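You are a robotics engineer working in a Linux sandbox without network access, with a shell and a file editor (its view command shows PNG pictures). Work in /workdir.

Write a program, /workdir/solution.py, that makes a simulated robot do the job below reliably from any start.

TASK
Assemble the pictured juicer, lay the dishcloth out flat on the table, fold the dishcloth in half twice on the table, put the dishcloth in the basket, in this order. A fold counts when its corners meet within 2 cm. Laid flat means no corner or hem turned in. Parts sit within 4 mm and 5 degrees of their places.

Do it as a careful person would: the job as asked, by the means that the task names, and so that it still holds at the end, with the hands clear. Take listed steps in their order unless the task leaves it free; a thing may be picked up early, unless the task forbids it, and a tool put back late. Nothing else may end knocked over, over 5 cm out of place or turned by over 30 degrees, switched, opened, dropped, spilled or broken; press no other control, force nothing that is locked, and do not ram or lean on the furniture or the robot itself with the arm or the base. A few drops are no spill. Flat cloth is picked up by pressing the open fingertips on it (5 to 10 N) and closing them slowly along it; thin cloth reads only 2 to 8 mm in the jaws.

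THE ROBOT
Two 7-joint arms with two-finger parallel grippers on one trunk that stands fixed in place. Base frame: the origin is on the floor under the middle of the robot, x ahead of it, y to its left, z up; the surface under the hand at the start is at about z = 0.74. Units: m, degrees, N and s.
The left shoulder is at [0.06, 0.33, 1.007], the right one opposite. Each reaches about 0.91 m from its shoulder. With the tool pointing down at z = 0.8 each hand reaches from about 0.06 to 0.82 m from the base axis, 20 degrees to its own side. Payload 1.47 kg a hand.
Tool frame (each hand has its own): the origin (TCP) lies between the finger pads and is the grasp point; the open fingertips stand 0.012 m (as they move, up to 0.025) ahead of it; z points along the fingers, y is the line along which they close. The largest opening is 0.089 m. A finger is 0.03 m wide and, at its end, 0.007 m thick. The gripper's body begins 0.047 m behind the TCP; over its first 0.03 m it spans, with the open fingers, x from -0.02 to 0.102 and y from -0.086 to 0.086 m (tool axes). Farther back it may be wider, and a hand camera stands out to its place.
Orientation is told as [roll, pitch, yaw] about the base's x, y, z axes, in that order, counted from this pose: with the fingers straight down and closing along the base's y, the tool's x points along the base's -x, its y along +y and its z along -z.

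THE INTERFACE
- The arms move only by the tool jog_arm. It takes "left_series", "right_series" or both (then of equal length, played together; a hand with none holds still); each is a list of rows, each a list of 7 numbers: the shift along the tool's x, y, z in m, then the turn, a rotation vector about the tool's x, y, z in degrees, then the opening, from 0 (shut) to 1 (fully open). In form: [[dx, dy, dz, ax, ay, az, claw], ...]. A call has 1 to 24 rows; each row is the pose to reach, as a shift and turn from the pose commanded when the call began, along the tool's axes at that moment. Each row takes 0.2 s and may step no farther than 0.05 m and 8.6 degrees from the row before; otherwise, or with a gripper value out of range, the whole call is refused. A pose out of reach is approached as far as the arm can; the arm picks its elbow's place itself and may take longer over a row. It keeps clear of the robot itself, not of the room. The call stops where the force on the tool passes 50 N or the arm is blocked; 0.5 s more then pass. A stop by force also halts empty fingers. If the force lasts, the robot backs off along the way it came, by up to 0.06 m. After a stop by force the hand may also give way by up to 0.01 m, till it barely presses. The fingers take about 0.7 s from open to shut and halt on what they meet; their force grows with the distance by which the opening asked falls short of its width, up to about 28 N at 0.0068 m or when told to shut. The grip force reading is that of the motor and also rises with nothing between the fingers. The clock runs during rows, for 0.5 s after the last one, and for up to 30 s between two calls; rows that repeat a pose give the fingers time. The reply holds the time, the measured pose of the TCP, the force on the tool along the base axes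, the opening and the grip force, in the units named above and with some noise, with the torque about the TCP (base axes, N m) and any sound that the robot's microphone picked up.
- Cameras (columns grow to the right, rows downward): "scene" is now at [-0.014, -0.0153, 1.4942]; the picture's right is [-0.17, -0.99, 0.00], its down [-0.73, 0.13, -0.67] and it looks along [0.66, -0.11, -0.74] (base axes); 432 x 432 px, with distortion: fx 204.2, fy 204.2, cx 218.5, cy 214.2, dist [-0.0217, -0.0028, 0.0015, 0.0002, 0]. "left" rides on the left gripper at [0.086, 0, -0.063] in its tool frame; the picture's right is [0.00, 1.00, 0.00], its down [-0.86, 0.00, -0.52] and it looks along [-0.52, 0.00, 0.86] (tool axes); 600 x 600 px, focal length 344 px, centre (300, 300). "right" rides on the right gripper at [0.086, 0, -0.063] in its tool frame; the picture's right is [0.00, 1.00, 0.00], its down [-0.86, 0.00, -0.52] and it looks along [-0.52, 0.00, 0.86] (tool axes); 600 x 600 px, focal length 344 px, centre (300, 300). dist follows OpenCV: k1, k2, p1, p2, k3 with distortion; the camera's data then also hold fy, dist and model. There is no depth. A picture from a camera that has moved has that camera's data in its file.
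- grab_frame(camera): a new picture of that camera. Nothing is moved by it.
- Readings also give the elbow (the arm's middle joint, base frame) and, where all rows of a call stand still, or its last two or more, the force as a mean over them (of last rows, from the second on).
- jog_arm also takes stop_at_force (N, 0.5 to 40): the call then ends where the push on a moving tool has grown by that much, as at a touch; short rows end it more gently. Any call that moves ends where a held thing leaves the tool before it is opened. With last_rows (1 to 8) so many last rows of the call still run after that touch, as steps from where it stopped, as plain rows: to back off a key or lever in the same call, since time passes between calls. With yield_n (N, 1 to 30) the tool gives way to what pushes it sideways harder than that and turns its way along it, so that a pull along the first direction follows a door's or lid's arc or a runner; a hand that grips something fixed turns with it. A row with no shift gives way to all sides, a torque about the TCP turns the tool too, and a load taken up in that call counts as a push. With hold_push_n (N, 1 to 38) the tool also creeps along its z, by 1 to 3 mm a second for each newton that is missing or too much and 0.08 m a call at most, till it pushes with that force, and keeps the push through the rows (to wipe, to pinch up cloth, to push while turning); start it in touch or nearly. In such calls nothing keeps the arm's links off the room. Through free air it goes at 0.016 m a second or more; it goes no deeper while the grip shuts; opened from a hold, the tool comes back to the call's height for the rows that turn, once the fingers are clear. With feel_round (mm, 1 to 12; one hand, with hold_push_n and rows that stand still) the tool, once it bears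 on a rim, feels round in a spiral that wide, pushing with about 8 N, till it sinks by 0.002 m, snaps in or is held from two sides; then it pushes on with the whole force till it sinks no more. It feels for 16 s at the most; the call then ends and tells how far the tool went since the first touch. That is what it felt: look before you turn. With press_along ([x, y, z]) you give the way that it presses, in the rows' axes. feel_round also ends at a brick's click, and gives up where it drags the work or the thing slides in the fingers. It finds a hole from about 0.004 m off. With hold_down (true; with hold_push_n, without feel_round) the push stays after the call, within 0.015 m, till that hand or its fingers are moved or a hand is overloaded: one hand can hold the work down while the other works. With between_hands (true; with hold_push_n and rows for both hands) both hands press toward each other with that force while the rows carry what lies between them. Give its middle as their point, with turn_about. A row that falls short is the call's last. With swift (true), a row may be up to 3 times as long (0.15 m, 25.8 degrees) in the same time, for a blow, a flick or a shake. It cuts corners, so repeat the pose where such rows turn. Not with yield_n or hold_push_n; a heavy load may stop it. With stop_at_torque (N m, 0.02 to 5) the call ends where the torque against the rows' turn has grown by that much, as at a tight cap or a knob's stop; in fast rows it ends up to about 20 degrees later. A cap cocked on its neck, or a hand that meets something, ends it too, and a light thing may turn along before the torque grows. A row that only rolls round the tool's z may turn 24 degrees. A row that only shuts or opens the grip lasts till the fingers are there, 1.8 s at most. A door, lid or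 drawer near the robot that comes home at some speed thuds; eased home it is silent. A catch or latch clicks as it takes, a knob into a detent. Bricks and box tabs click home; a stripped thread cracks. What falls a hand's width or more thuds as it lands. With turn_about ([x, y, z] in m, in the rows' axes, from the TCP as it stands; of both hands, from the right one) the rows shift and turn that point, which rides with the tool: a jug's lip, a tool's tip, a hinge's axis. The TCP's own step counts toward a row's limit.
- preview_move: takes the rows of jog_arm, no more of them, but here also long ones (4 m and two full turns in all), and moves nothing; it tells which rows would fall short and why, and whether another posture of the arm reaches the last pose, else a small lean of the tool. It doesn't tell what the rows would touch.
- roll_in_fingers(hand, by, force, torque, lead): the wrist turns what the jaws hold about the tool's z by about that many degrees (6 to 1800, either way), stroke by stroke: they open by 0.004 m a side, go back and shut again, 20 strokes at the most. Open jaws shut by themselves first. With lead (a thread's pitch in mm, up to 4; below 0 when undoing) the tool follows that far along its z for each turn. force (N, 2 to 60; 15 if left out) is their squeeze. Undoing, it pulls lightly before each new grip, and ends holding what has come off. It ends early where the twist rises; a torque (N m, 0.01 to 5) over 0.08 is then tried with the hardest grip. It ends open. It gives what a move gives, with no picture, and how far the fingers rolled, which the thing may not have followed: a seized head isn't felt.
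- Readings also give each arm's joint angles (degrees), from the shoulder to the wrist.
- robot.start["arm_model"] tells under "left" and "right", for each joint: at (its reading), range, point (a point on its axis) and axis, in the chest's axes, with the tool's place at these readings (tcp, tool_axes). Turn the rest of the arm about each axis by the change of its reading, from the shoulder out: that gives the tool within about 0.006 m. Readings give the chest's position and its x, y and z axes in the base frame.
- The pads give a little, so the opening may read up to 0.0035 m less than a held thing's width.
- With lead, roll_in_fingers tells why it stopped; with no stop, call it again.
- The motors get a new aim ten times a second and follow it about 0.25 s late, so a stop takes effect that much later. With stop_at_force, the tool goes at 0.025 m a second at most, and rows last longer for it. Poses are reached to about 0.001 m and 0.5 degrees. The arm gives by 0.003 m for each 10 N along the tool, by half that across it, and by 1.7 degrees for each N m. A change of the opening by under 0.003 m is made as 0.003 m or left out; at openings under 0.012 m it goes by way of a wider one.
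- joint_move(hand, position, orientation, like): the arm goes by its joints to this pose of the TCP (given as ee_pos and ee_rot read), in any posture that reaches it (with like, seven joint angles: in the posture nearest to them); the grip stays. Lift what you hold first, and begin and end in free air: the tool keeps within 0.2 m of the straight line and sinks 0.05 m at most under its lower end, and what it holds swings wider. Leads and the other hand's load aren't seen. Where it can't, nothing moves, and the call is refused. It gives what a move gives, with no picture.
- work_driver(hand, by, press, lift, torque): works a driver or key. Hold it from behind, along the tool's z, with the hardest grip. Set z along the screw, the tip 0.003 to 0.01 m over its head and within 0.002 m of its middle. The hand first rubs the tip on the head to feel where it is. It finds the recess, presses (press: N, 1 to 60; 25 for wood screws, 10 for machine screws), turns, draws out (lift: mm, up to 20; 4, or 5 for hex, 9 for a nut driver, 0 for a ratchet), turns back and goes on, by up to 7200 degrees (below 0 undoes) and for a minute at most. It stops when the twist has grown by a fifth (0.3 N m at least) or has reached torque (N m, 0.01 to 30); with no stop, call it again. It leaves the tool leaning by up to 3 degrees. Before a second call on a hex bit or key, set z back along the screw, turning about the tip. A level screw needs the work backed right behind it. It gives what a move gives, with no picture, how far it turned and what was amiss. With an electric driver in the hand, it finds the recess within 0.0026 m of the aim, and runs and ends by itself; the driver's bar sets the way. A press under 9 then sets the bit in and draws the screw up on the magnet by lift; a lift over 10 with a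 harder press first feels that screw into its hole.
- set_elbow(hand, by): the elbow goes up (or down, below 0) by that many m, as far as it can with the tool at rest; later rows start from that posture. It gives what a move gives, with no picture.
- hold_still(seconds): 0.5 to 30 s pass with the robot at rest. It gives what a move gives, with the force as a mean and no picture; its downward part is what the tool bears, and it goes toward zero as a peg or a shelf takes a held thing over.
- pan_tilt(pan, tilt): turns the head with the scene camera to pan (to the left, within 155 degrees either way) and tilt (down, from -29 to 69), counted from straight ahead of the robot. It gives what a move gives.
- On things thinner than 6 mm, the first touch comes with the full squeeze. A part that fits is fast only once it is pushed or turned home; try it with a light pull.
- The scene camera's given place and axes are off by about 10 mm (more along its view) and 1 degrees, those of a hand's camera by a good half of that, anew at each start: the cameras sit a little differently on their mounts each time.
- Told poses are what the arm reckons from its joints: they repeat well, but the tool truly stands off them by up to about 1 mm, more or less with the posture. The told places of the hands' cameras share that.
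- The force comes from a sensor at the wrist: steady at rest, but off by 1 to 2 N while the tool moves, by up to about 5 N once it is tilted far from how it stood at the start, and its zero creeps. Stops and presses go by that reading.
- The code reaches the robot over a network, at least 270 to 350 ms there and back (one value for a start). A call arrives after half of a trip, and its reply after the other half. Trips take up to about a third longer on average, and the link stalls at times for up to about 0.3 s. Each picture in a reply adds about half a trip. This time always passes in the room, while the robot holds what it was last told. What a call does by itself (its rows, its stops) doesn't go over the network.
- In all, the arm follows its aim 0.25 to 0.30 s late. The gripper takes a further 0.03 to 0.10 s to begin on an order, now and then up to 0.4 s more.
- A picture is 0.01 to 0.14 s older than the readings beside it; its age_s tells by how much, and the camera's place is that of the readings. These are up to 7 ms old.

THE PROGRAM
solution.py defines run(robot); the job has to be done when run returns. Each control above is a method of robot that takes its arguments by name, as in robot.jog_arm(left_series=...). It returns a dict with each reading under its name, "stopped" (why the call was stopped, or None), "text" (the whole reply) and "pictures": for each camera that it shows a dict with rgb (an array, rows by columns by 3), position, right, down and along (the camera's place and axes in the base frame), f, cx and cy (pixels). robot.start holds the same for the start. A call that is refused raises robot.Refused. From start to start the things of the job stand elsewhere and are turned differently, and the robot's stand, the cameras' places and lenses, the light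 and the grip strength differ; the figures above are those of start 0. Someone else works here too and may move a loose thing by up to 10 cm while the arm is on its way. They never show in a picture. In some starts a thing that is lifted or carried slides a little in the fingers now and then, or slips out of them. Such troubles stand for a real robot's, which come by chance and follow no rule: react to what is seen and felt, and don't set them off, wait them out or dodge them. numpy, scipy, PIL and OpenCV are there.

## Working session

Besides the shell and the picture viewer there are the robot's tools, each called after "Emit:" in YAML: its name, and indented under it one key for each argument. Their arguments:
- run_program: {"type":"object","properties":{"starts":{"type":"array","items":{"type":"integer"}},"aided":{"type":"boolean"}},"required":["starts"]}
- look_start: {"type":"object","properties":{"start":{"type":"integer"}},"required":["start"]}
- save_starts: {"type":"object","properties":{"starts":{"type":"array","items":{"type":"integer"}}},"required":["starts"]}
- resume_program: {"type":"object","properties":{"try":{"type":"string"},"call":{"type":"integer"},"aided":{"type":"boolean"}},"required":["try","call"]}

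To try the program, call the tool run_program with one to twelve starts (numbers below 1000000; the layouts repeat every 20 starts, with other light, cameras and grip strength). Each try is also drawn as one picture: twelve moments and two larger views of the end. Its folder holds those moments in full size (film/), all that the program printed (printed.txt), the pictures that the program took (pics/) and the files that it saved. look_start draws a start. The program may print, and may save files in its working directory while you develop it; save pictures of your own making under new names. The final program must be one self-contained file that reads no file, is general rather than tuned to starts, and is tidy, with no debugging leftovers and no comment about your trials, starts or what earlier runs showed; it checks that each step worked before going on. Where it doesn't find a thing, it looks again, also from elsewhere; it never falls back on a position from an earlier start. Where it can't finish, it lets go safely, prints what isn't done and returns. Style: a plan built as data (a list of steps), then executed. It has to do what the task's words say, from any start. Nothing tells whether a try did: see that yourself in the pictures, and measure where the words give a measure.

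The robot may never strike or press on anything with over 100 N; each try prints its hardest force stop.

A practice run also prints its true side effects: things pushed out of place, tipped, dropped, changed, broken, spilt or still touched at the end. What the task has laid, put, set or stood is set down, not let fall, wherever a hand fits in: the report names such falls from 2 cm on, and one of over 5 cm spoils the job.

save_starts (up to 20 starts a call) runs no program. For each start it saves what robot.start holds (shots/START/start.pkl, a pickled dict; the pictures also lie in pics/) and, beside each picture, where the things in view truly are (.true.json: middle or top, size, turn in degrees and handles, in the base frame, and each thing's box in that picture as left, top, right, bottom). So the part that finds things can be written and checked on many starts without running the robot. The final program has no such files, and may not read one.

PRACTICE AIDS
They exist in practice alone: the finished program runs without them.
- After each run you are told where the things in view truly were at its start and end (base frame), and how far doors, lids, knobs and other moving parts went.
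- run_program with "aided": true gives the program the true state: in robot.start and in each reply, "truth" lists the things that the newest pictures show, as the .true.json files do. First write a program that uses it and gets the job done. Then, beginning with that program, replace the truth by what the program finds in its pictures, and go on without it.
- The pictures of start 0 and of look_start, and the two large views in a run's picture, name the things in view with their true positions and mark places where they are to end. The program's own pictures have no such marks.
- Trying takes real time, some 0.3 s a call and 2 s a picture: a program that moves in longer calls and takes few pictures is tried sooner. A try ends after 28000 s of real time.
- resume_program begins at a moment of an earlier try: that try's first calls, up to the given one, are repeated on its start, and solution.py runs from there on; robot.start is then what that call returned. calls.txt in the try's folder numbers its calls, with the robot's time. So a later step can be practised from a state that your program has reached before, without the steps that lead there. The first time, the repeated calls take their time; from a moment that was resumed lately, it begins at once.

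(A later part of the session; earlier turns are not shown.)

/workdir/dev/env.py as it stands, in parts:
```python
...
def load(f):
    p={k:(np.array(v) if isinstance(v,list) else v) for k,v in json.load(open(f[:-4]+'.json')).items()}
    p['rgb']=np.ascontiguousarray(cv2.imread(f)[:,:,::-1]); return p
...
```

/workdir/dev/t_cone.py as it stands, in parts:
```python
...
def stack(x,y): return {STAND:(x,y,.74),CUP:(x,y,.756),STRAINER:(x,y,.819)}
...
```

Emit:
run_program:
  starts: [224,225,226,227,228,229,230,231,236,241]

```text
start 224: the program ran to its end; ended at 891 s after 392 calls; force stops 0; side effects: none; picture: runs/079_start224/film.png
truly, at the start (base frame, m): juicer stand middle [0.409, 0.132, 0.754], turned -135.0 degrees; juice cup middle [0.533, 0.485, 0.781], turned 10.0 degrees; pip strainer middle [0.357, 0.48, 0.757], turned -90.0 degrees; pulp sieve middle [0.585, 0.166, 0.753], turned 167.0 degrees; lemon cone middle [0.42, 0.36, 0.771], turned -90.0 degrees; dust dome middle [0.537, 0.34, 0.778], turned -90.0 degrees; lime cone middle [0.36, 0.312, 0.761], turned -90.0 degrees; dome grip middle [0.325, 0.376, 0.755], turned -90.0 degrees; dishcloth middle [0.435, -0.23, 0.756], its own corners [[0.542, -0.156, 0.741], [0.561, -0.325, 0.741], [0.343, -0.262, 0.741], [0.327, -0.099, 0.741]], 42% lying open; table top [0.635, 0.315, 0.74], turned 90.0 degrees; linen tray top [0.765, -0.295, 0.745], turned -77.0 degrees; draining tray middle [0.445, 0.412, 0.746], turned -90.0 degrees; leaflet middle [0.767, 0.165, 0.873], turned -88.0 degrees
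truly, at the end (base frame, m): juicer stand middle [0.409, 0.132, 0.754], turned -135.0 degrees; juice cup middle [0.41, 0.114, 0.793], turned -87.0 degrees; pip strainer middle [0.41, 0.131, 0.832], turned 159.0 degrees; pulp sieve middle [0.409, 0.132, 0.836], turned 99.0 degrees; lemon cone middle [0.41, 0.131, 0.85], turned 46.0 degrees; dust dome middle [0.41, 0.13, 0.869], turned -179.0 degrees; dome grip middle [0.41, 0.13, 0.902], turned 166.0 degrees; dishcloth middle [0.765, -0.286, 0.748], its own corners [[0.675, -0.212, 0.748], [0.676, -0.208, 0.749], [0.674, -0.21, 0.752], [0.676, -0.216, 0.746]], 27% lying open; table top [0.635, 0.315, 0.74], turned 90.0 degrees; linen tray top [0.769, -0.294, 0.745], turned -78.0 degrees; draining tray middle [0.445, 0.412, 0.746], turned -90.0 degrees
done

start 225: the program ran to its end; ended at 895 s after 396 calls; force stops 0; side effects: none; picture: runs/079_start225/film.png
truly, at the start (base frame, m): juicer stand middle [0.329, 0.007, 0.754], turned 159.0 degrees; juice cup middle [0.483, 0.385, 0.781], turned 10.0 degrees; pip strainer middle [0.296, 0.394, 0.757], turned -15.0 degrees; pulp sieve middle [0.526, 0.059, 0.753], turned 56.0 degrees; lemon cone middle [0.37, 0.26, 0.771], turned -90.0 degrees; dust dome middle [0.487, 0.24, 0.778], turned -90.0 degrees; lime cone middle [0.31, 0.212, 0.761], turned -90.0 degrees; dome grip middle [0.275, 0.276, 0.755], turned -90.0 degrees; dishcloth middle [0.371, -0.365, 0.751], its own corners [[0.5, -0.371, 0.741], [0.404, -0.5, 0.741], [0.272, -0.328, 0.747], [0.355, -0.192, 0.741]], 45% lying open; table top [0.585, 0.215, 0.74], turned 90.0 degrees; linen tray top [0.793, -0.354, 0.745], turned -73.0 degrees; draining tray middle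 [0.395, 0.312, 0.746], turned -90.0 degrees; leaflet middle [0.714, 0.083, 0.873], turned -91.0 degrees
truly, at the end (base frame, m): juicer stand middle [0.329, 0.007, 0.754], turned 159.0 degrees; juice cup middle [0.331, -0.012, 0.793], turned -88.0 degrees; pip strainer middle [0.33, 0.007, 0.832], turned -118.0 degrees; pulp sieve middle [0.331, 0.008, 0.836], turned 92.0 degrees; lemon cone middle [0.33, 0.006, 0.85], turned -29.0 degrees; dust dome middle [0.33, 0.008, 0.869], turned -163.0 degrees; dome grip middle [0.33, 0.008, 0.902], turned -164.0 degrees; dishcloth middle [0.785, -0.347, 0.748], its own corners [[0.69, -0.282, 0.747], [0.69, -0.279, 0.749], [0.69, -0.283, 0.754], [0.687, -0.284, 0.746]], 26% lying open; table top [0.585, 0.215, 0.74], turned 90.0 degrees; linen tray top [0.793, -0.354, 0.745], turned -72.0 degrees
done

start 226: the program ran to its end; ended at 1095 s after 454 calls; force stops 0; side effects: none; picture: runs/079_start226/film.png
truly, at the start (base frame, m): juicer stand middle [0.442, -0.045, 0.754], turned -112.0 degrees; juice cup middle [0.583, 0.335, 0.781], turned 10.0 degrees; pip strainer middle [0.407, 0.33, 0.757], turned -90.0 degrees; pulp sieve middle [0.615, -0.029, 0.753], turned -109.0 degrees; lemon cone middle [0.47, 0.21, 0.771], turned -90.0 degrees; dust dome middle [0.587, 0.19, 0.778], turned -90.0 degrees; lime cone middle [0.41, 0.162, 0.761], turned -90.0 degrees; dome grip middle [0.375, 0.226, 0.755], turned -90.0 degrees; dishcloth middle [0.471, -0.455, 0.75], its own corners [[0.592, -0.414, 0.741], [0.554, -0.567, 0.741], [0.348, -0.469, 0.741], [0.396, -0.295, 0.741]], 45% lying open; table top [0.685, 0.165, 0.74], turned 90.0 degrees; linen tray top [0.85, -0.393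, 0.745], turned -72.0 degrees; draining tray middle [0.495, 0.262, 0.746], turned -90.0 degrees
truly, at the end (base frame, m): juicer stand middle [0.442, -0.045, 0.754], turned -112.0 degrees; juice cup middle [0.442, -0.063, 0.793], turned -87.0 degrees; pip strainer middle [0.441, -0.045, 0.832], turned -170.0 degrees; pulp sieve middle [0.441, -0.045, 0.836], turned -81.0 degrees; lemon cone middle [0.441, -0.045, 0.85], turned -21.0 degrees; dust dome middle [0.44, -0.045, 0.869], turned -160.0 degrees; dome grip middle [0.44, -0.045, 0.902], turned 174.0 degrees; dishcloth middle [0.846, -0.386, 0.749], its own corners [[0.75, -0.32, 0.746], [0.75, -0.32, 0.754], [0.752, -0.323, 0.755], [0.751, -0.327, 0.746]], 26% lying open; table top [0.685, 0.165, 0.74], turned 90.0 degrees; linen tray top [0.851, -0.392, 0.745], turned -72.0 degrees
could not fold the dishcloth once: the corners of the first fold do not meet
done

start 227: the program ran to its end; ended at 1178 s after 502 calls; force stops 0; side effects: none; picture: runs/079_start227/film.png
truly, at the start (base frame, m): juicer stand middle [0.309, -0.029, 0.754], turned -41.0 degrees; juice cup middle [0.483, 0.335, 0.781], turned 10.0 degrees; pip strainer middle [0.285, 0.326, 0.757], turned -76.0 degrees; pulp sieve middle [0.484, 0.0, 0.753], turned 141.0 degrees; lemon cone middle [0.37, 0.21, 0.771], turned -90.0 degrees; dust dome middle [0.487, 0.19, 0.778], turned -90.0 degrees; lime cone middle [0.31, 0.162, 0.761], turned -90.0 degrees; dome grip middle [0.275, 0.226, 0.755], turned -90.0 degrees; dishcloth middle [0.393, -0.446, 0.753], its own corners [[0.54, -0.395, 0.741], [0.48, -0.569, 0.741], [0.271, -0.444, 0.741], [0.318, -0.287, 0.741]], 44% lying open; table top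 [0.585, 0.165, 0.74], turned 90.0 degrees; linen tray top [0.698, -0.414, 0.745], turned -78.0 degrees; basket middle [0.698, -0.414, 0.76], turned -78.0 degrees; draining tray middle [0.395, 0.262, 0.746], turned -90.0 degrees; leaflet middle [0.705, 0.111, 0.873], turned -94.0 degrees
truly, at the end (base frame, m): juicer stand middle [0.309, -0.03, 0.754], turned -41.0 degrees; juice cup middle [0.309, -0.048, 0.793], turned -87.0 degrees; pip strainer middle [0.307, -0.031, 0.832], turned -159.0 degrees; pulp sieve middle [0.306, -0.031, 0.836], turned 97.0 degrees; lemon cone middle [0.308, -0.032, 0.85], turned -26.0 degrees; dust dome middle [0.306, -0.031, 0.869], turned -163.0 degrees; dome grip middle [0.306, -0.031, 0.902], turned -161.0 degrees; dishcloth middle [0.695, -0.408, 0.749], its own corners [[0.605, -0.33, 0.752], [0.607, -0.332, 0.748], [0.602, -0.338, 0.746], [0.6, -0.35, 0.755]], 27% lying open; table top [0.585, 0.165, 0.74], turned 90.0 degrees; linen tray top [0.701, -0.416, 0.745], turned -78.0 degrees
done

start 228: the program ran to its end; ended at 934 s after 376 calls; force stops 0; side effects: none; picture: runs/079_start228/film.png
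truly, at the start (base frame, m): juicer stand middle [0.386, 0.048, 0.754], turned -89.0 degrees; juice cup middle [0.47, 0.43, 0.781], turned 10.0 degrees; pip strainer middle [0.295, 0.425, 0.757], turned -90.0 degrees; pulp sieve middle [0.53, 0.093, 0.753], turned 83.0 degrees; lemon cone middle [0.357, 0.305, 0.771], turned -90.0 degrees; dust dome middle [0.474, 0.285, 0.778], turned -90.0 degrees; lime cone middle [0.297, 0.257, 0.761], turned -90.0 degrees; dome grip middle [0.262, 0.322, 0.755], turned -90.0 degrees; dishcloth middle [0.362, -0.258, 0.752], its own corners [[0.523, -0.241, 0.741], [0.454, -0.385, 0.741], [0.238, -0.25, 0.741], [0.302, -0.087, 0.741]], 47% lying open; table top [0.585, 0.265, 0.74], turned 90.0 degrees; linen tray top [0.657, -0.336, 0.745], turned -109.0 degrees; draining tray middle [0.382, 0.357, 0.746], turned -90.0 degrees; leaflet middle [0.718, 0.111, 0.873], turned -96.0 degrees; basket middle [0.657, -0.336, 0.76], turned -109.0 degrees
truly, at the end (base frame, m): juicer stand middle [0.388, 0.047, 0.754], turned -90.0 degrees; juice cup middle [0.393, 0.029, 0.793], turned -74.0 degrees; pip strainer middle [0.39, 0.046, 0.832], turned -158.0 degrees; pulp sieve middle [0.389, 0.047, 0.836], turned 123.0 degrees; lemon cone middle [0.389, 0.047, 0.85], turned 47.0 degrees; dust dome middle [0.391, 0.046, 0.869], turned 177.0 degrees; dome grip middle [0.391, 0.046, 0.902], turned -180.0 degrees; dishcloth middle [0.655, -0.325, 0.748], its own corners [[0.613, -0.214, 0.748], [0.616, -0.215, 0.749], [0.614, -0.215, 0.751], [0.611, -0.219, 0.746]], 26% lying open; table top [0.585, 0.265, 0.74], turned 90.0 degrees; linen tray top [0.658, -0.336, 0.745], turned -108.0 degrees; draining tray middle [0.382, 0.357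, 0.746], turned -90.0 degrees
done

start 229: the program ran to its end; ended at 1046 s after 443 calls; force stops 0; side effects: none; picture: runs/079_start229/film.png
truly, at the start (base frame, m): juicer stand middle [0.295, 0.149, 0.754], turned 10.0 degrees; juice cup middle [0.473, 0.539, 0.781], turned 5.0 degrees; pip strainer middle [0.298, 0.548, 0.757], turned -95.0 degrees; pulp sieve middle [0.498, 0.202, 0.753], turned -2.0 degrees; lemon cone middle [0.35, 0.423, 0.771], turned -95.0 degrees; dust dome middle [0.465, 0.394, 0.778], turned -95.0 degrees; lime cone middle [0.286, 0.381, 0.761], turned -95.0 degrees; dishcloth middle [0.376, -0.181, 0.755], its own corners [[0.505, -0.173, 0.741], [0.451, -0.309, 0.741], [0.264, -0.155, 0.741], [0.333, -0.008, 0.741]], 42% lying open; table top [0.585, 0.365, 0.74], turned 90.0 degrees; linen tray top [0.695, -0.234, 0.745], turned -62.0 degrees; draining tray middle [0.38, 0.473, 0.746], turned -95.0 degrees; leaflet middle [0.713, 0.235, 0.873], turned -91.0 degrees; basket middle [0.695, -0.234, 0.76], turned -62.0 degrees
truly, at the end (base frame, m): juicer stand middle [0.295, 0.149, 0.754], turned 10.0 degrees; juice cup middle [0.296, 0.132, 0.793], turned -90.0 degrees; pip strainer middle [0.297, 0.15, 0.832], turned 131.0 degrees; pulp sieve middle [0.298, 0.151, 0.836], turned -89.0 degrees; lemon cone middle [0.297, 0.15, 0.85], turned 42.0 degrees; dust dome middle [0.297, 0.151, 0.869], turned 162.0 degrees; dome grip middle [0.297, 0.151, 0.902], turned 147.0 degrees; dishcloth middle [0.699, -0.237, 0.749], its own corners [[0.593, -0.189, 0.748], [0.592, -0.183, 0.749], [0.591, -0.187, 0.75], [0.596, -0.192, 0.746]], 27% lying open; table top [0.585, 0.365, 0.74], turned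 90.0 degrees; linen tray top [0.699, -0.235, 0.745], turned -64.0 degrees; draining tray middle [0.38, 0.473, 0.746], turned -95.0 degrees
done

start 230: the program ran to its end; ended at 873 s after 376 calls; force stops 0; side effects: none; picture: runs/079_start230/film.png
truly, at the start (base frame, m): juicer stand middle [0.317, 0.143, 0.754], turned -122.0 degrees; juice cup middle [0.472, 0.489, 0.781], turned 10.0 degrees; pip strainer middle [0.296, 0.484, 0.757], turned -90.0 degrees; pulp sieve middle [0.497, 0.158, 0.753], turned -147.0 degrees; lemon cone middle [0.359, 0.364, 0.771], turned -90.0 degrees; dust dome middle [0.476, 0.343, 0.778], turned -90.0 degrees; lime cone middle [0.298, 0.316, 0.761], turned -90.0 degrees; dome grip middle [0.264, 0.381, 0.755], turned -90.0 degrees; dishcloth middle [0.398, -0.238, 0.756], its own corners [[0.558, -0.217, 0.741], [0.507, -0.345, 0.741], [0.287, -0.23, 0.741], [0.334, -0.073, 0.741]], 43% lying open; table top [0.585, 0.315, 0.74], turned 90.0 degrees; linen tray top [0.768, -0.276, 0.745], turned -101.0 degrees; draining tray middle [0.384, 0.416, 0.746], turned -90.0 degrees; leaflet middle [0.718, 0.115, 0.873], turned -88.0 degrees
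truly, at the end (base frame, m): juicer stand middle [0.317, 0.143, 0.754], turned -122.0 degrees; juice cup middle [0.319, 0.124, 0.793], turned -88.0 degrees; pip strainer middle [0.319, 0.142, 0.832], turned 153.0 degrees; pulp sieve middle [0.32, 0.141, 0.836], turned -87.0 degrees; lemon cone middle [0.319, 0.141, 0.85], turned 48.0 degrees; dust dome middle [0.32, 0.142, 0.869], turned 179.0 degrees; dome grip middle [0.32, 0.142, 0.902], turned 168.0 degrees; dishcloth middle [0.766, -0.266, 0.748], its own corners [[0.71, -0.161, 0.748], [0.714, -0.161, 0.749], [0.712, -0.162, 0.751], [0.71, -0.166, 0.746]], 26% lying open; table top [0.585, 0.315, 0.74], turned 90.0 degrees; linen tray top [0.769, -0.277, 0.745], turned -102.0 degrees; draining tray middle [0.384, 0.416, 0.746], turned -90.0 degrees
done

start 231: the program ran to its end; ended at 1103 s after 468 calls; force stops 0; side effects: none; picture: runs/079_start231/film.png
truly, at the start (base frame, m): juicer stand middle [0.308, -0.037, 0.754], turned -59.0 degrees; juice cup middle [0.465, 0.34, 0.781], turned 11.0 degrees; pip strainer middle [0.289, 0.33, 0.757], turned -89.0 degrees; pulp sieve middle [0.478, -0.001, 0.753], turned -6.0 degrees; lemon cone middle [0.355, 0.212, 0.771], turned -89.0 degrees; dust dome middle [0.473, 0.195, 0.778], turned -89.0 degrees; lime cone middle [0.296, 0.162, 0.761], turned -89.0 degrees; dome grip middle [0.26, 0.225, 0.755], turned -89.0 degrees; dishcloth middle [0.39, -0.387, 0.757], its own corners [[0.493, -0.309, 0.741], [0.507, -0.481, 0.741], [0.284, -0.439, 0.742], [0.269, -0.26, 0.741]], 41% lying open; table top [0.585, 0.165, 0.74], turned 90.0 degrees; linen tray top [0.706, -0.408, 0.745], turned -86.0 degrees; draining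 tray middle [0.379, 0.264, 0.746], turned -89.0 degrees; leaflet middle [0.717, -0.022, 0.873], turned -93.0 degrees; basket middle [0.706, -0.408, 0.76], turned -86.0 degrees
truly, at the end (base frame, m): juicer stand middle [0.307, -0.037, 0.754], turned -60.0 degrees; juice cup middle [0.308, -0.055, 0.793], turned -89.0 degrees; pip strainer middle [0.308, -0.037, 0.832], turned -175.0 degrees; pulp sieve middle [0.308, -0.038, 0.836], turned 95.0 degrees; lemon cone middle [0.307, -0.038, 0.85], turned -14.0 degrees; dust dome middle [0.307, -0.038, 0.869], turned -161.0 degrees; dome grip middle [0.307, -0.038, 0.902], turned -130.0 degrees; dishcloth middle [0.702, -0.398, 0.751], its own corners [[0.626, -0.315, 0.746], [0.624, -0.314, 0.751], [0.625, -0.308, 0.749], [0.625, -0.311, 0.747]], 26% lying open; table top [0.585, 0.165, 0.74], turned 90.0 degrees; linen tray top [0.71, -0.41, 0.745], turned -87.0 degrees
done

start 236: the program ran to its end; ended at 1252 s after 562 calls; force stops 0; side effects: none; picture: runs/079_start236/film.png
truly, at the start (base frame, m): juicer stand middle [0.491, 0.149, 0.754], turned -65.0 degrees; juice cup middle [0.602, 0.499, 0.781], turned 83.0 degrees; pip strainer middle [0.458, 0.508, 0.757], turned 8.0 degrees; pulp sieve middle [0.663, 0.125, 0.753], turned -31.0 degrees; lemon cone middle [0.517, 0.365, 0.771], turned -92.0 degrees; dust dome middle [0.634, 0.34, 0.778], turned -92.0 degrees; lime cone middle [0.456, 0.319, 0.761], turned -92.0 degrees; dome grip middle [0.423, 0.384, 0.755], turned -92.0 degrees; dishcloth middle [0.53, -0.284, 0.754], its own corners [[0.666, -0.26, 0.741], [0.625, -0.404, 0.741], [0.438, -0.269, 0.745], [0.462, -0.117, 0.741]], 41% lying open; table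 top [0.735, 0.315, 0.74], turned 90.0 degrees; linen tray top [0.838, -0.242, 0.745], turned -81.0 degrees; draining tray middle [0.544, 0.416, 0.746], turned -92.0 degrees
truly, at the end (base frame, m): juicer stand middle [0.491, 0.149, 0.754], turned -65.0 degrees; juice cup middle [0.492, 0.131, 0.793], turned -89.0 degrees; pip strainer middle [0.493, 0.149, 0.832], turned -112.0 degrees; pulp sieve middle [0.493, 0.15, 0.836], turned 91.0 degrees; lemon cone middle [0.493, 0.148, 0.85], turned 45.0 degrees; dust dome middle [0.494, 0.148, 0.869], turned 179.0 degrees; dome grip middle [0.494, 0.148, 0.902], turned 165.0 degrees; dishcloth middle [0.836, -0.236, 0.749], its own corners [[0.746, -0.164, 0.746], [0.749, -0.16, 0.752], [0.749, -0.154, 0.75], [0.746, -0.162, 0.747]], 26% lying open; table top [0.735, 0.315, 0.74], turned 90.0 degrees; linen tray top [0.84, -0.241, 0.745], turned -81.0 degrees
could not fit the sieve: the sieve does not sit in its place
could not fold the dishcloth once: the hands have not got hold of the dishcloth
done

start 241: the program ran to its end; ended at 881 s after 380 calls; force stops 0; side effects: none; picture: runs/079_start241/film.png
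truly, at the start (base frame, m): juicer stand middle [0.459, 0.149, 0.754], turned 21.0 degrees; juice cup middle [0.63, 0.479, 0.781], turned 11.0 degrees; pip strainer middle [0.454, 0.47, 0.757], turned -89.0 degrees; pulp sieve middle [0.651, 0.135, 0.753], turned 15.0 degrees; lemon cone middle [0.52, 0.352, 0.771], turned -89.0 degrees; dust dome middle [0.638, 0.334, 0.778], turned -89.0 degrees; lime cone middle [0.461, 0.302, 0.761], turned -89.0 degrees; dome grip middle [0.425, 0.365, 0.755], turned -89.0 degrees; dishcloth middle [0.515, -0.263, 0.755], its own corners [[0.676, -0.249, 0.741], [0.618, -0.372, 0.741], [0.367, -0.291, 0.741], [0.464, -0.093, 0.741]], 44% lying open; table top [0.735, 0.315, 0.74], turned 90.0 degrees; linen tray top [0.839, -0.284, 0.745], turned -103.0 degrees; draining tray middle [0.544, 0.404, 0.746], turned -89.0 degrees
truly, at the end (base frame, m): juicer stand middle [0.459, 0.149, 0.754], turned 21.0 degrees; juice cup middle [0.461, 0.131, 0.793], turned -88.0 degrees; pip strainer middle [0.461, 0.15, 0.832], turned 168.0 degrees; pulp sieve middle [0.462, 0.151, 0.836], turned 92.0 degrees; lemon cone middle [0.461, 0.149, 0.85], turned 47.0 degrees; dust dome middle [0.462, 0.151, 0.869], turned -178.0 degrees; dome grip middle [0.462, 0.151, 0.902], turned -165.0 degrees; dishcloth middle [0.832, -0.274, 0.749], its own corners [[0.782, -0.167, 0.747], [0.783, -0.165, 0.75], [0.774, -0.171, 0.751], [0.78, -0.171, 0.746]], 27% lying open; table top [0.735, 0.315, 0.74], turned 90.0 degrees; linen tray top [0.837, -0.284, 0.745], turned -102.0 degrees
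done
```

```bash
cd /workdir; for r in runs/079*; do echo "$r: $(cat $r/printed.txt | cut -c1-150 | tr '\n' '|') set_elbow=$(grep -c set_elbow $r/calls.txt)"; done
```

```text
runs/079_start224: done| set_elbow=0
runs/079_start225: done| set_elbow=0
runs/079_start226: could not fold the dishcloth once: the corners of the first fold do not meet|done| set_elbow=0
runs/079_start227: done| set_elbow=0
runs/079_start228: done| set_elbow=0
runs/079_start229: done| set_elbow=0
runs/079_start230: done| set_elbow=0
runs/079_start231: done| set_elbow=0
runs/079_start236: could not fit the sieve: the sieve does not sit in its place|could not fold the dishcloth once: the hands have not got hold of the dishcloth|done| set_elbow=2
runs/079_start241: done| set_elbow=1
```

```bash
cd /workdir && cmp solution.py dev/sol_079.py && cmp solution.py runs/079_start224/solution.py && echo "solution.py = program of run 079"; python3 - <<'EOF'
import numpy as np, itertools, math
D={
224:((0.409,0.132),(0.41,0.114,-87),[(0.41,0.131),(0.409,0.132),(0.41,0.131),(0.41,0.13),(0.41,0.13)],[[0.675,-0.212,0.748],[0.676,-0.208,0.749],[0.674,-0.21,0.752],[0.676,-0.216,0.746]]),
225:((0.329,0.007),(0.331,-0.012,-88),[(0.33,0.007),(0.331,0.008),(0.33,0.006),(0.33,0.008),(0.33,0.008)],[[0.69,-0.282,0.747],[0.69,-0.279,0.749],[0.69,-0.283,0.754],[0.687,-0.284,0.746]]),
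226:((0.442,-0.045),(0.442,-0.063,-87),[(0.441,-0.045)]*3+[(0.44,-0.045)]*2,[[0.75,-0.32,0.746],[0.75,-0.32,0.754],[0.752,-0.323,0.755],[0.751,-0.327,0.746]]),
227:((0.309,-0.03),(0.309,-0.048,-87),[(0.307,-0.031),(0.306,-0.031),(0.308,-0.032),(0.306,-0.031),(0.306,-0.031)],[[0.605,-0.33,0.752],[0.607,-0.332,0.748],[0.602,-0.338,0.746],[0.6,-0.35,0.755]]),
228:((0.388,0.047),(0.393,0.029,-74),[(0.39,0.046),(0.389,0.047),(0.389,0.047),(0.391,0.046),(0.391,0.046)],[[0.613,-0.214,0.748],[0.616,-0.215,0.749],[0.614,-0.215,0.751],[0.611,-0.219,0.746]]),
229:((0.295,0.149),(0.296,0.132,-90),[(0.297,0.15),(0.298,0.151),(0.297,0.15),(0.297,0.151),(0.297,0.151)],[[0.593,-0.189,0.748],[0.592,-0.183,0.749],[0.591,-0.187,0.75],[0.596,-0.192,0.746]]),
230:((0.317,0.143),(0.319,0.124,-88),[(0.319,0.142),(0.32,0.141),(0.319,0.141),(0.32,0.142),(0.32,0.142)],[[0.71,-0.161,0.748],[0.714,-0.161,0.749],[0.712,-0.162,0.751],[0.71,-0.166,0.746]]),
231:((0.307,-0.037),(0.308,-0.055,-89),[(0.308,-0.037),(0.308,-0.038),(0.307,-0.038),(0.307,-0.038),(0.307,-0.038)],[[0.626,-0.315,0.746],[0.624,-0.314,0.751],[0.625,-0.308,0.749],[0.625,-0.311,0.747]]),
236:((0.491,0.149),(0.492,0.131,-89),[(0.493,0.149),(0.493,0.15),(0.493,0.148),(0.494,0.148),(0.494,0.148)],[[0.746,-0.164,0.746],[0.749,-0.16,0.752],[0.749,-0.154,0.75],[0.746,-0.162,0.747]]),
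241:((0.459,0.149),(0.461,0.131,-88),[(0.461,0.15),(0.462,0.151),(0.461,0.149),(0.462,0.151),(0.462,0.151)],[[0.782,-0.167,0.747],[0.783,-0.165,0.75],[0.774,-0.171,0.751],[0.78,-0.171,0.746]])}
for k,(s,c,p,cl) in D.items():
    cup=np.array(c[:2])-0.018*np.array([math.cos(math.radians(c[2])),math.sin(math.radians(c[2]))])
    off=max(np.linalg.norm(np.array(q)-s) for q in [cup,*p]); cl=np.array(cl)
    print(k,'parts off axis %.1f mm'%(off*1000),'corners apart %.1f mm'%(1000*max(np.linalg.norm(a-b) for a,b in itertools.combinations(cl,2))))
EOF
cat dev/uend.py; python3 dev/uend.py 079 224 225 226 227 228 229 230 231 236 241; ls -la v/m.png
```

```text
solution.py = program of run 079
224 parts off axis 2.2 mm corners apart 8.7 mm
225 parts off axis 2.2 mm corners apart 8.6 mm
226 parts off axis 2.0 mm corners apart 10.7 mm
227 parts off axis 3.2 mm corners apart 20.8 mm
228 parts off axis 3.2 mm corners apart 7.1 mm
229 parts off axis 3.6 mm corners apart 10.3 mm
230 parts off axis 3.6 mm corners apart 7.1 mm
231 parts off axis 1.4 mm corners apart 7.7 mm
236 parts off axis 3.2 mm corners apart 11.2 mm
241 parts off axis 3.6 mm corners apart 10.9 mm
"""uend.py RUN STARTS: last table look and in-basket look of unaided runs"""
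exec(open('/workdir/dev/ulooks.py').read().replace("__name__=='__main__'","False"))
ims=[]
for s in sys.argv[2:]:
    d=f'/workdir/runs/{int(sys.argv[1]):03d}_start{s}'; cam,out=pairs(d)
    looks=[i for i,o in enumerate(out) if o[0]=='look']
    for i in [looks[-2],looks[-1],len(out)-1]:
        kind,a,b=out[i]; V=[View(load(f),*cam) for f in (a,b)]
        z=TABLE+0.002 if kind=='look' else BASKET_FLOOR+0.003
        O=Outline(V,(0.55,-0.35),z=z); half=max(0.14,np.ptp(O.points,axis=0).max()*0.6)
        im=draw_outline(O,V[0],half=half,step=half/200); cv2.putText(im,'%s %d %s'%(s,num(b),kind),(5,16),0,.6,(255,255,255),2); ims.append(im)
        try: print(s,num(b),kind,'sides',(1000*np.linalg.norm(O.sides,axis=1)).round(),'cuts',(1000*O.cuts).round(),'raised %.1f'%(1000*O.raised.max()))
        except Trouble: pass
sheet(ims,cols=3 if len(ims)<10 else 6,size=400 if len(ims)<10 else 260)
224 368 look sides [147. 394. 147. 402.] cuts [5. 2. 2. 5.] raised 3.8
224 388 look sides [151. 198. 145. 202.] cuts [4. 4. 1. 4.] raised 6.6
224 442 basket sides [201. 146. 196. 146.] cuts [4. 4. 2. 1.] raised 4.4
225 371 look sides [146. 395. 147. 399.] cuts [3. 3. 2. 5.] raised 3.5
225 392 look sides [150. 199. 146. 199.] cuts [2. 4. 3. 4.] raised 6.3
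225 447 basket sides [200. 146. 196. 146.] cuts [5. 4. 2. 2.] raised 4.5
226 431 look sides [145. 398. 146. 400.] cuts [5. 2. 3. 3.] raised 3.7
226 451 look sides [150. 199. 146. 201.] cuts [3. 3. 3. 4.] raised 6.7
226 507 basket sides [201. 146. 196. 147.] cuts [5. 4. 2. 3.] raised 5.5
227 484 look sides [145. 396. 148. 399.] cuts [1. 2. 4. 4.] raised 4.8
227 504 look sides [149. 199. 147. 198.] cuts [3. 3. 2. 4.] raised 4.8
227 557 basket sides [196. 144. 201. 152.] cuts [10.  7.  4.  4.] raised 6.6
228 364 look sides [145. 400. 149. 397.] cuts [2. 0. 2. 3.] raised 5.7
228 384 look sides [151. 198. 147. 202.] cuts [3. 3. 2. 4.] raised 6.5
228 425 basket sides [201. 146. 195. 147.] cuts [3. 3. 3. 2.] raised 3.9
229 421 look sides [145. 395. 148. 400.] cuts [1. 2. 3. 1.] raised 3.8
229 441 look sides [151. 200. 146. 201.] cuts [3. 4. 3. 3.] raised 6.8
229 495 basket sides [199. 148. 197. 146.] cuts [3. 4. 2. 2.] raised 5.8
230 350 look sides [145. 397. 148. 399.] cuts [2. 1. 3. 3.] raised 6.7
230 370 look sides [151. 199. 146. 201.] cuts [3. 4. 2. 4.] raised 6.5
230 425 basket sides [200. 147. 195. 145.] cuts [4. 4. 1. 1.] raised 4.1
231 447 look sides [144. 396. 147. 395.] cuts [1. 4. 5. 2.] raised 3.8
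231 467 look sides [148. 198. 147. 202.] cuts [2. 3. 2. 4.] raised 6.7
231 520 basket sides [203. 151. 190. 147.] cuts [5. 6. 7. 1.] raised 3.8
236 541 look sides [143. 399. 146. 396.] cuts [2. 4. 7. 3.] raised 4.7
236 561 look sides [147. 197. 148. 202.] cuts [1. 3. 3. 5.] raised 7.1
236 618 basket sides [200. 145. 196. 148.] cuts [7. 4. 2. 0.] raised 4.8
241 353 look sides [143. 398. 146. 400.] cuts [ 1. 13.  3.  3.] raised 6.9
241 373 look sides [150. 191. 146. 202.] cuts [2. 4. 1. 5.] raised 6.7
241 429 basket sides [200. 146. 194. 153.] cuts [8. 3. 1. 3.] raised 6.8
-rw-r--r-- 1 agent agent 2988548 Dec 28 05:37 v/m.png
```

```bash
cd /workdir && cmp solution.py dev/sol_079.py && echo same && python -m py_compile solution.py && wc -l solution.py && grep -nE "open\(|imwrite|np\.save|pickle|truth" solution.py; ls runs | tail -12
```

```text
same
2170 solution.py
078_start216
078_start221
079_start224
079_start225
079_start226
079_start227
079_start228
079_start229
079_start230
079_start231
079_start236
079_start241
```

View /workdir/v/m.png

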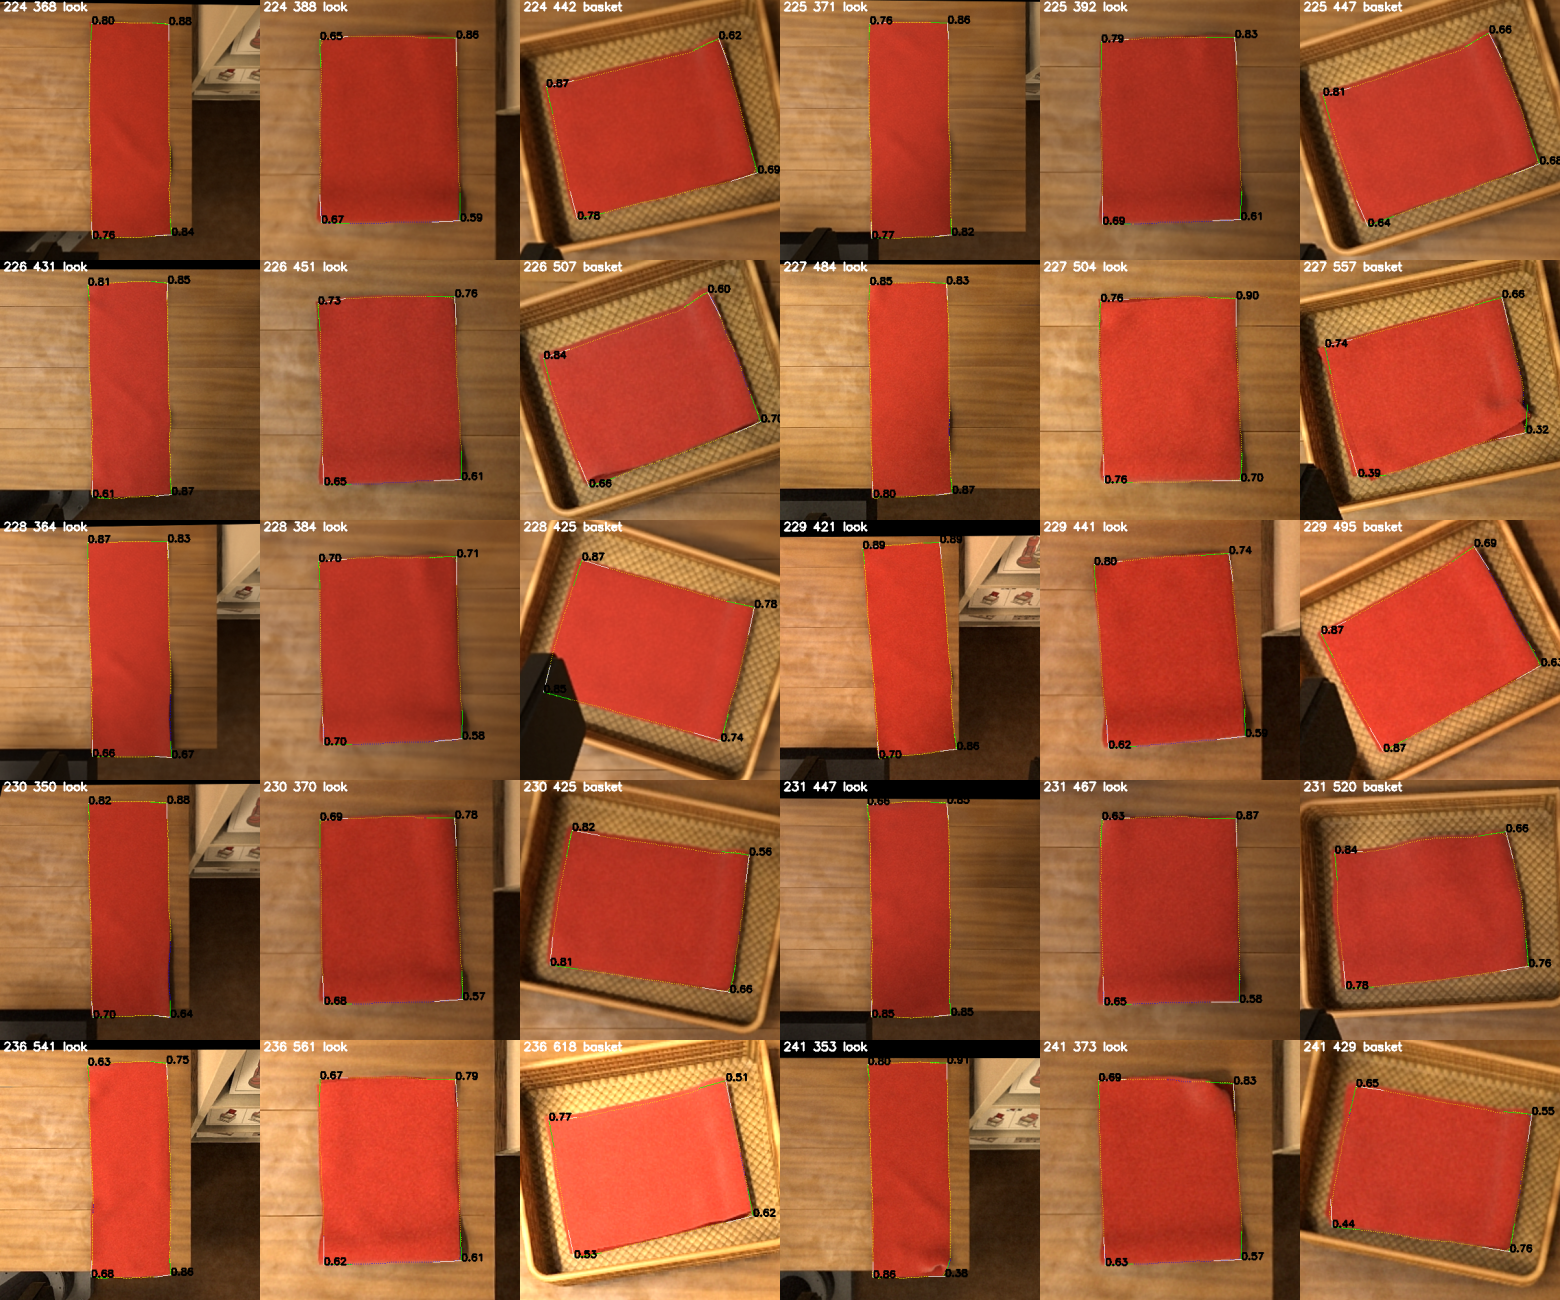

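```bash
cd /workdir && ls runs/079_start241/pics | grep -E "^3(4|5|6|7)" ; cat runs/079_start241/printed.txt; cat runs/079_start241/pics/353_*.json | head -c 1500
```

```text
340_right.json
340_right.png
342_right.json
342_right.png
350_right.json
350_right.png
353_right.json
353_right.png
355_right.json
355_right.png
371_right.json
371_right.png
373_right.json
373_right.png
375_right.json
375_right.png
done
{"position": [0.6286, -0.4129, 1.1355], "right": [0.0015, -1.0, 0.0004], "down": [-0.8573, -0.0012, 0.5148], "along": [-0.5148, -0.0011, -0.8573], "f": 343.8, "cx": 300.0, "cy": 300.0, "age_s": 0.05}
```

```bash
cd /workdir && cat > /tmp/z.py <<'E'
import json,cv2,numpy as np
out=[]
for n in ('353','355'):
    p=f'runs/079_start241/pics/{n}_right'
    c=json.load(open(p+'.json')); im=cv2.imread(p+'.png')
    P=np.array(c['position']);R=np.array([c['right'],c['down'],c['along']])
    xs=np.arange(0.75,0.1,-0.001); ys=np.arange(-0.1,-0.75,-0.001)
    X,Y=np.meshgrid(xs,ys,indexing='ij')
    W=np.stack([X,Y,np.full_like(X,0.743)],-1)-P
    Q=W@R.T
    u=(Q[...,0]/Q[...,2]*c['f']+c['cx']).astype('f4');v=(Q[...,1]/Q[...,2]*c['f']+c['cy']).astype('f4')
    o=cv2.remap(im,u,v,cv2.INTER_CUBIC)
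    m=((o[...,2]>130)&(o[...,1]<0.42*o[...,2])).astype('u1')
    k,l,s,_=cv2.connectedComponentsWithStats(m); i=1+np.argmax(s[1:,4]); x,y,w,h=s[i,:4]
    print(n,x,y,w,h)
    cr=o[max(0,y+h-110):y+h+20,max(0,x-15):x+w+25]
    cr=cv2.resize(cr,None,fx=4,fy=4,interpolation=cv2.INTER_CUBIC)
    cv2.line(cr,(10,15),(90,15),(255,255,255),2); cv2.putText(cr,'20 mm',(10,40),0,0.6,(255,255,255),2)
    out.append(cv2.copyMakeBorder(cr,0,max(0,560-cr.shape[0]),0,10,0)[:560])
cv2.imwrite('v/z241.png',np.hstack(out))
E
python /tmp/z.py
```

```text
353 372 52 145 374
355 375 144 142 285
```

View /workdir/v/z241.png

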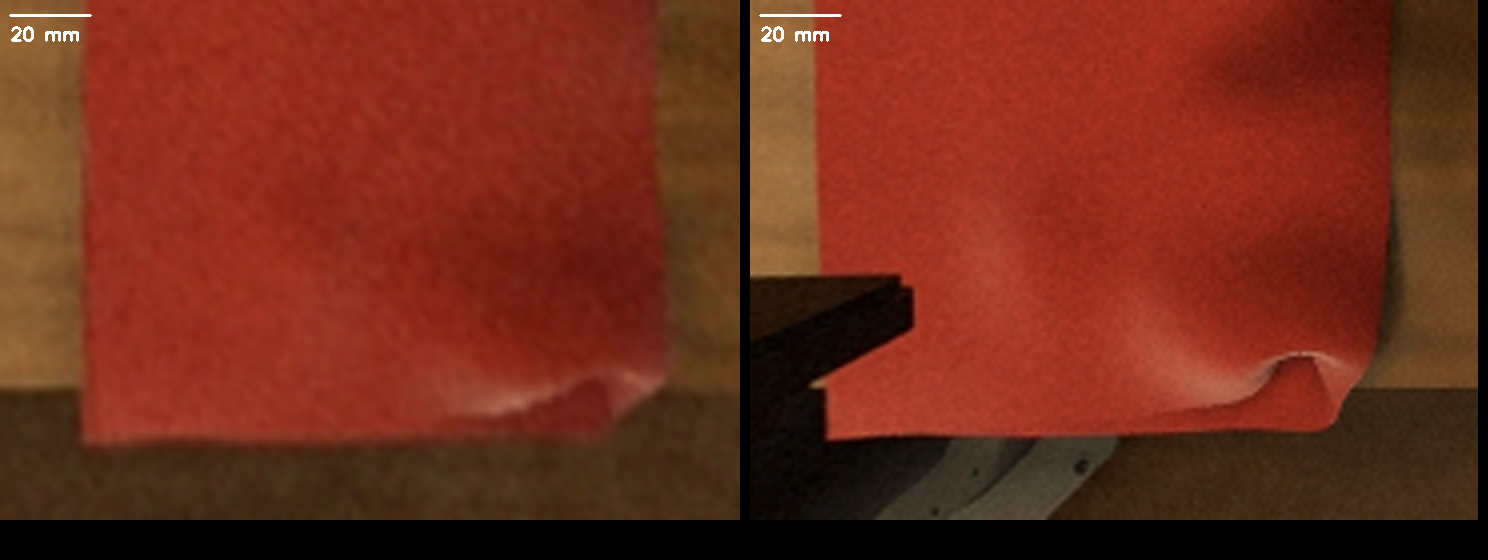

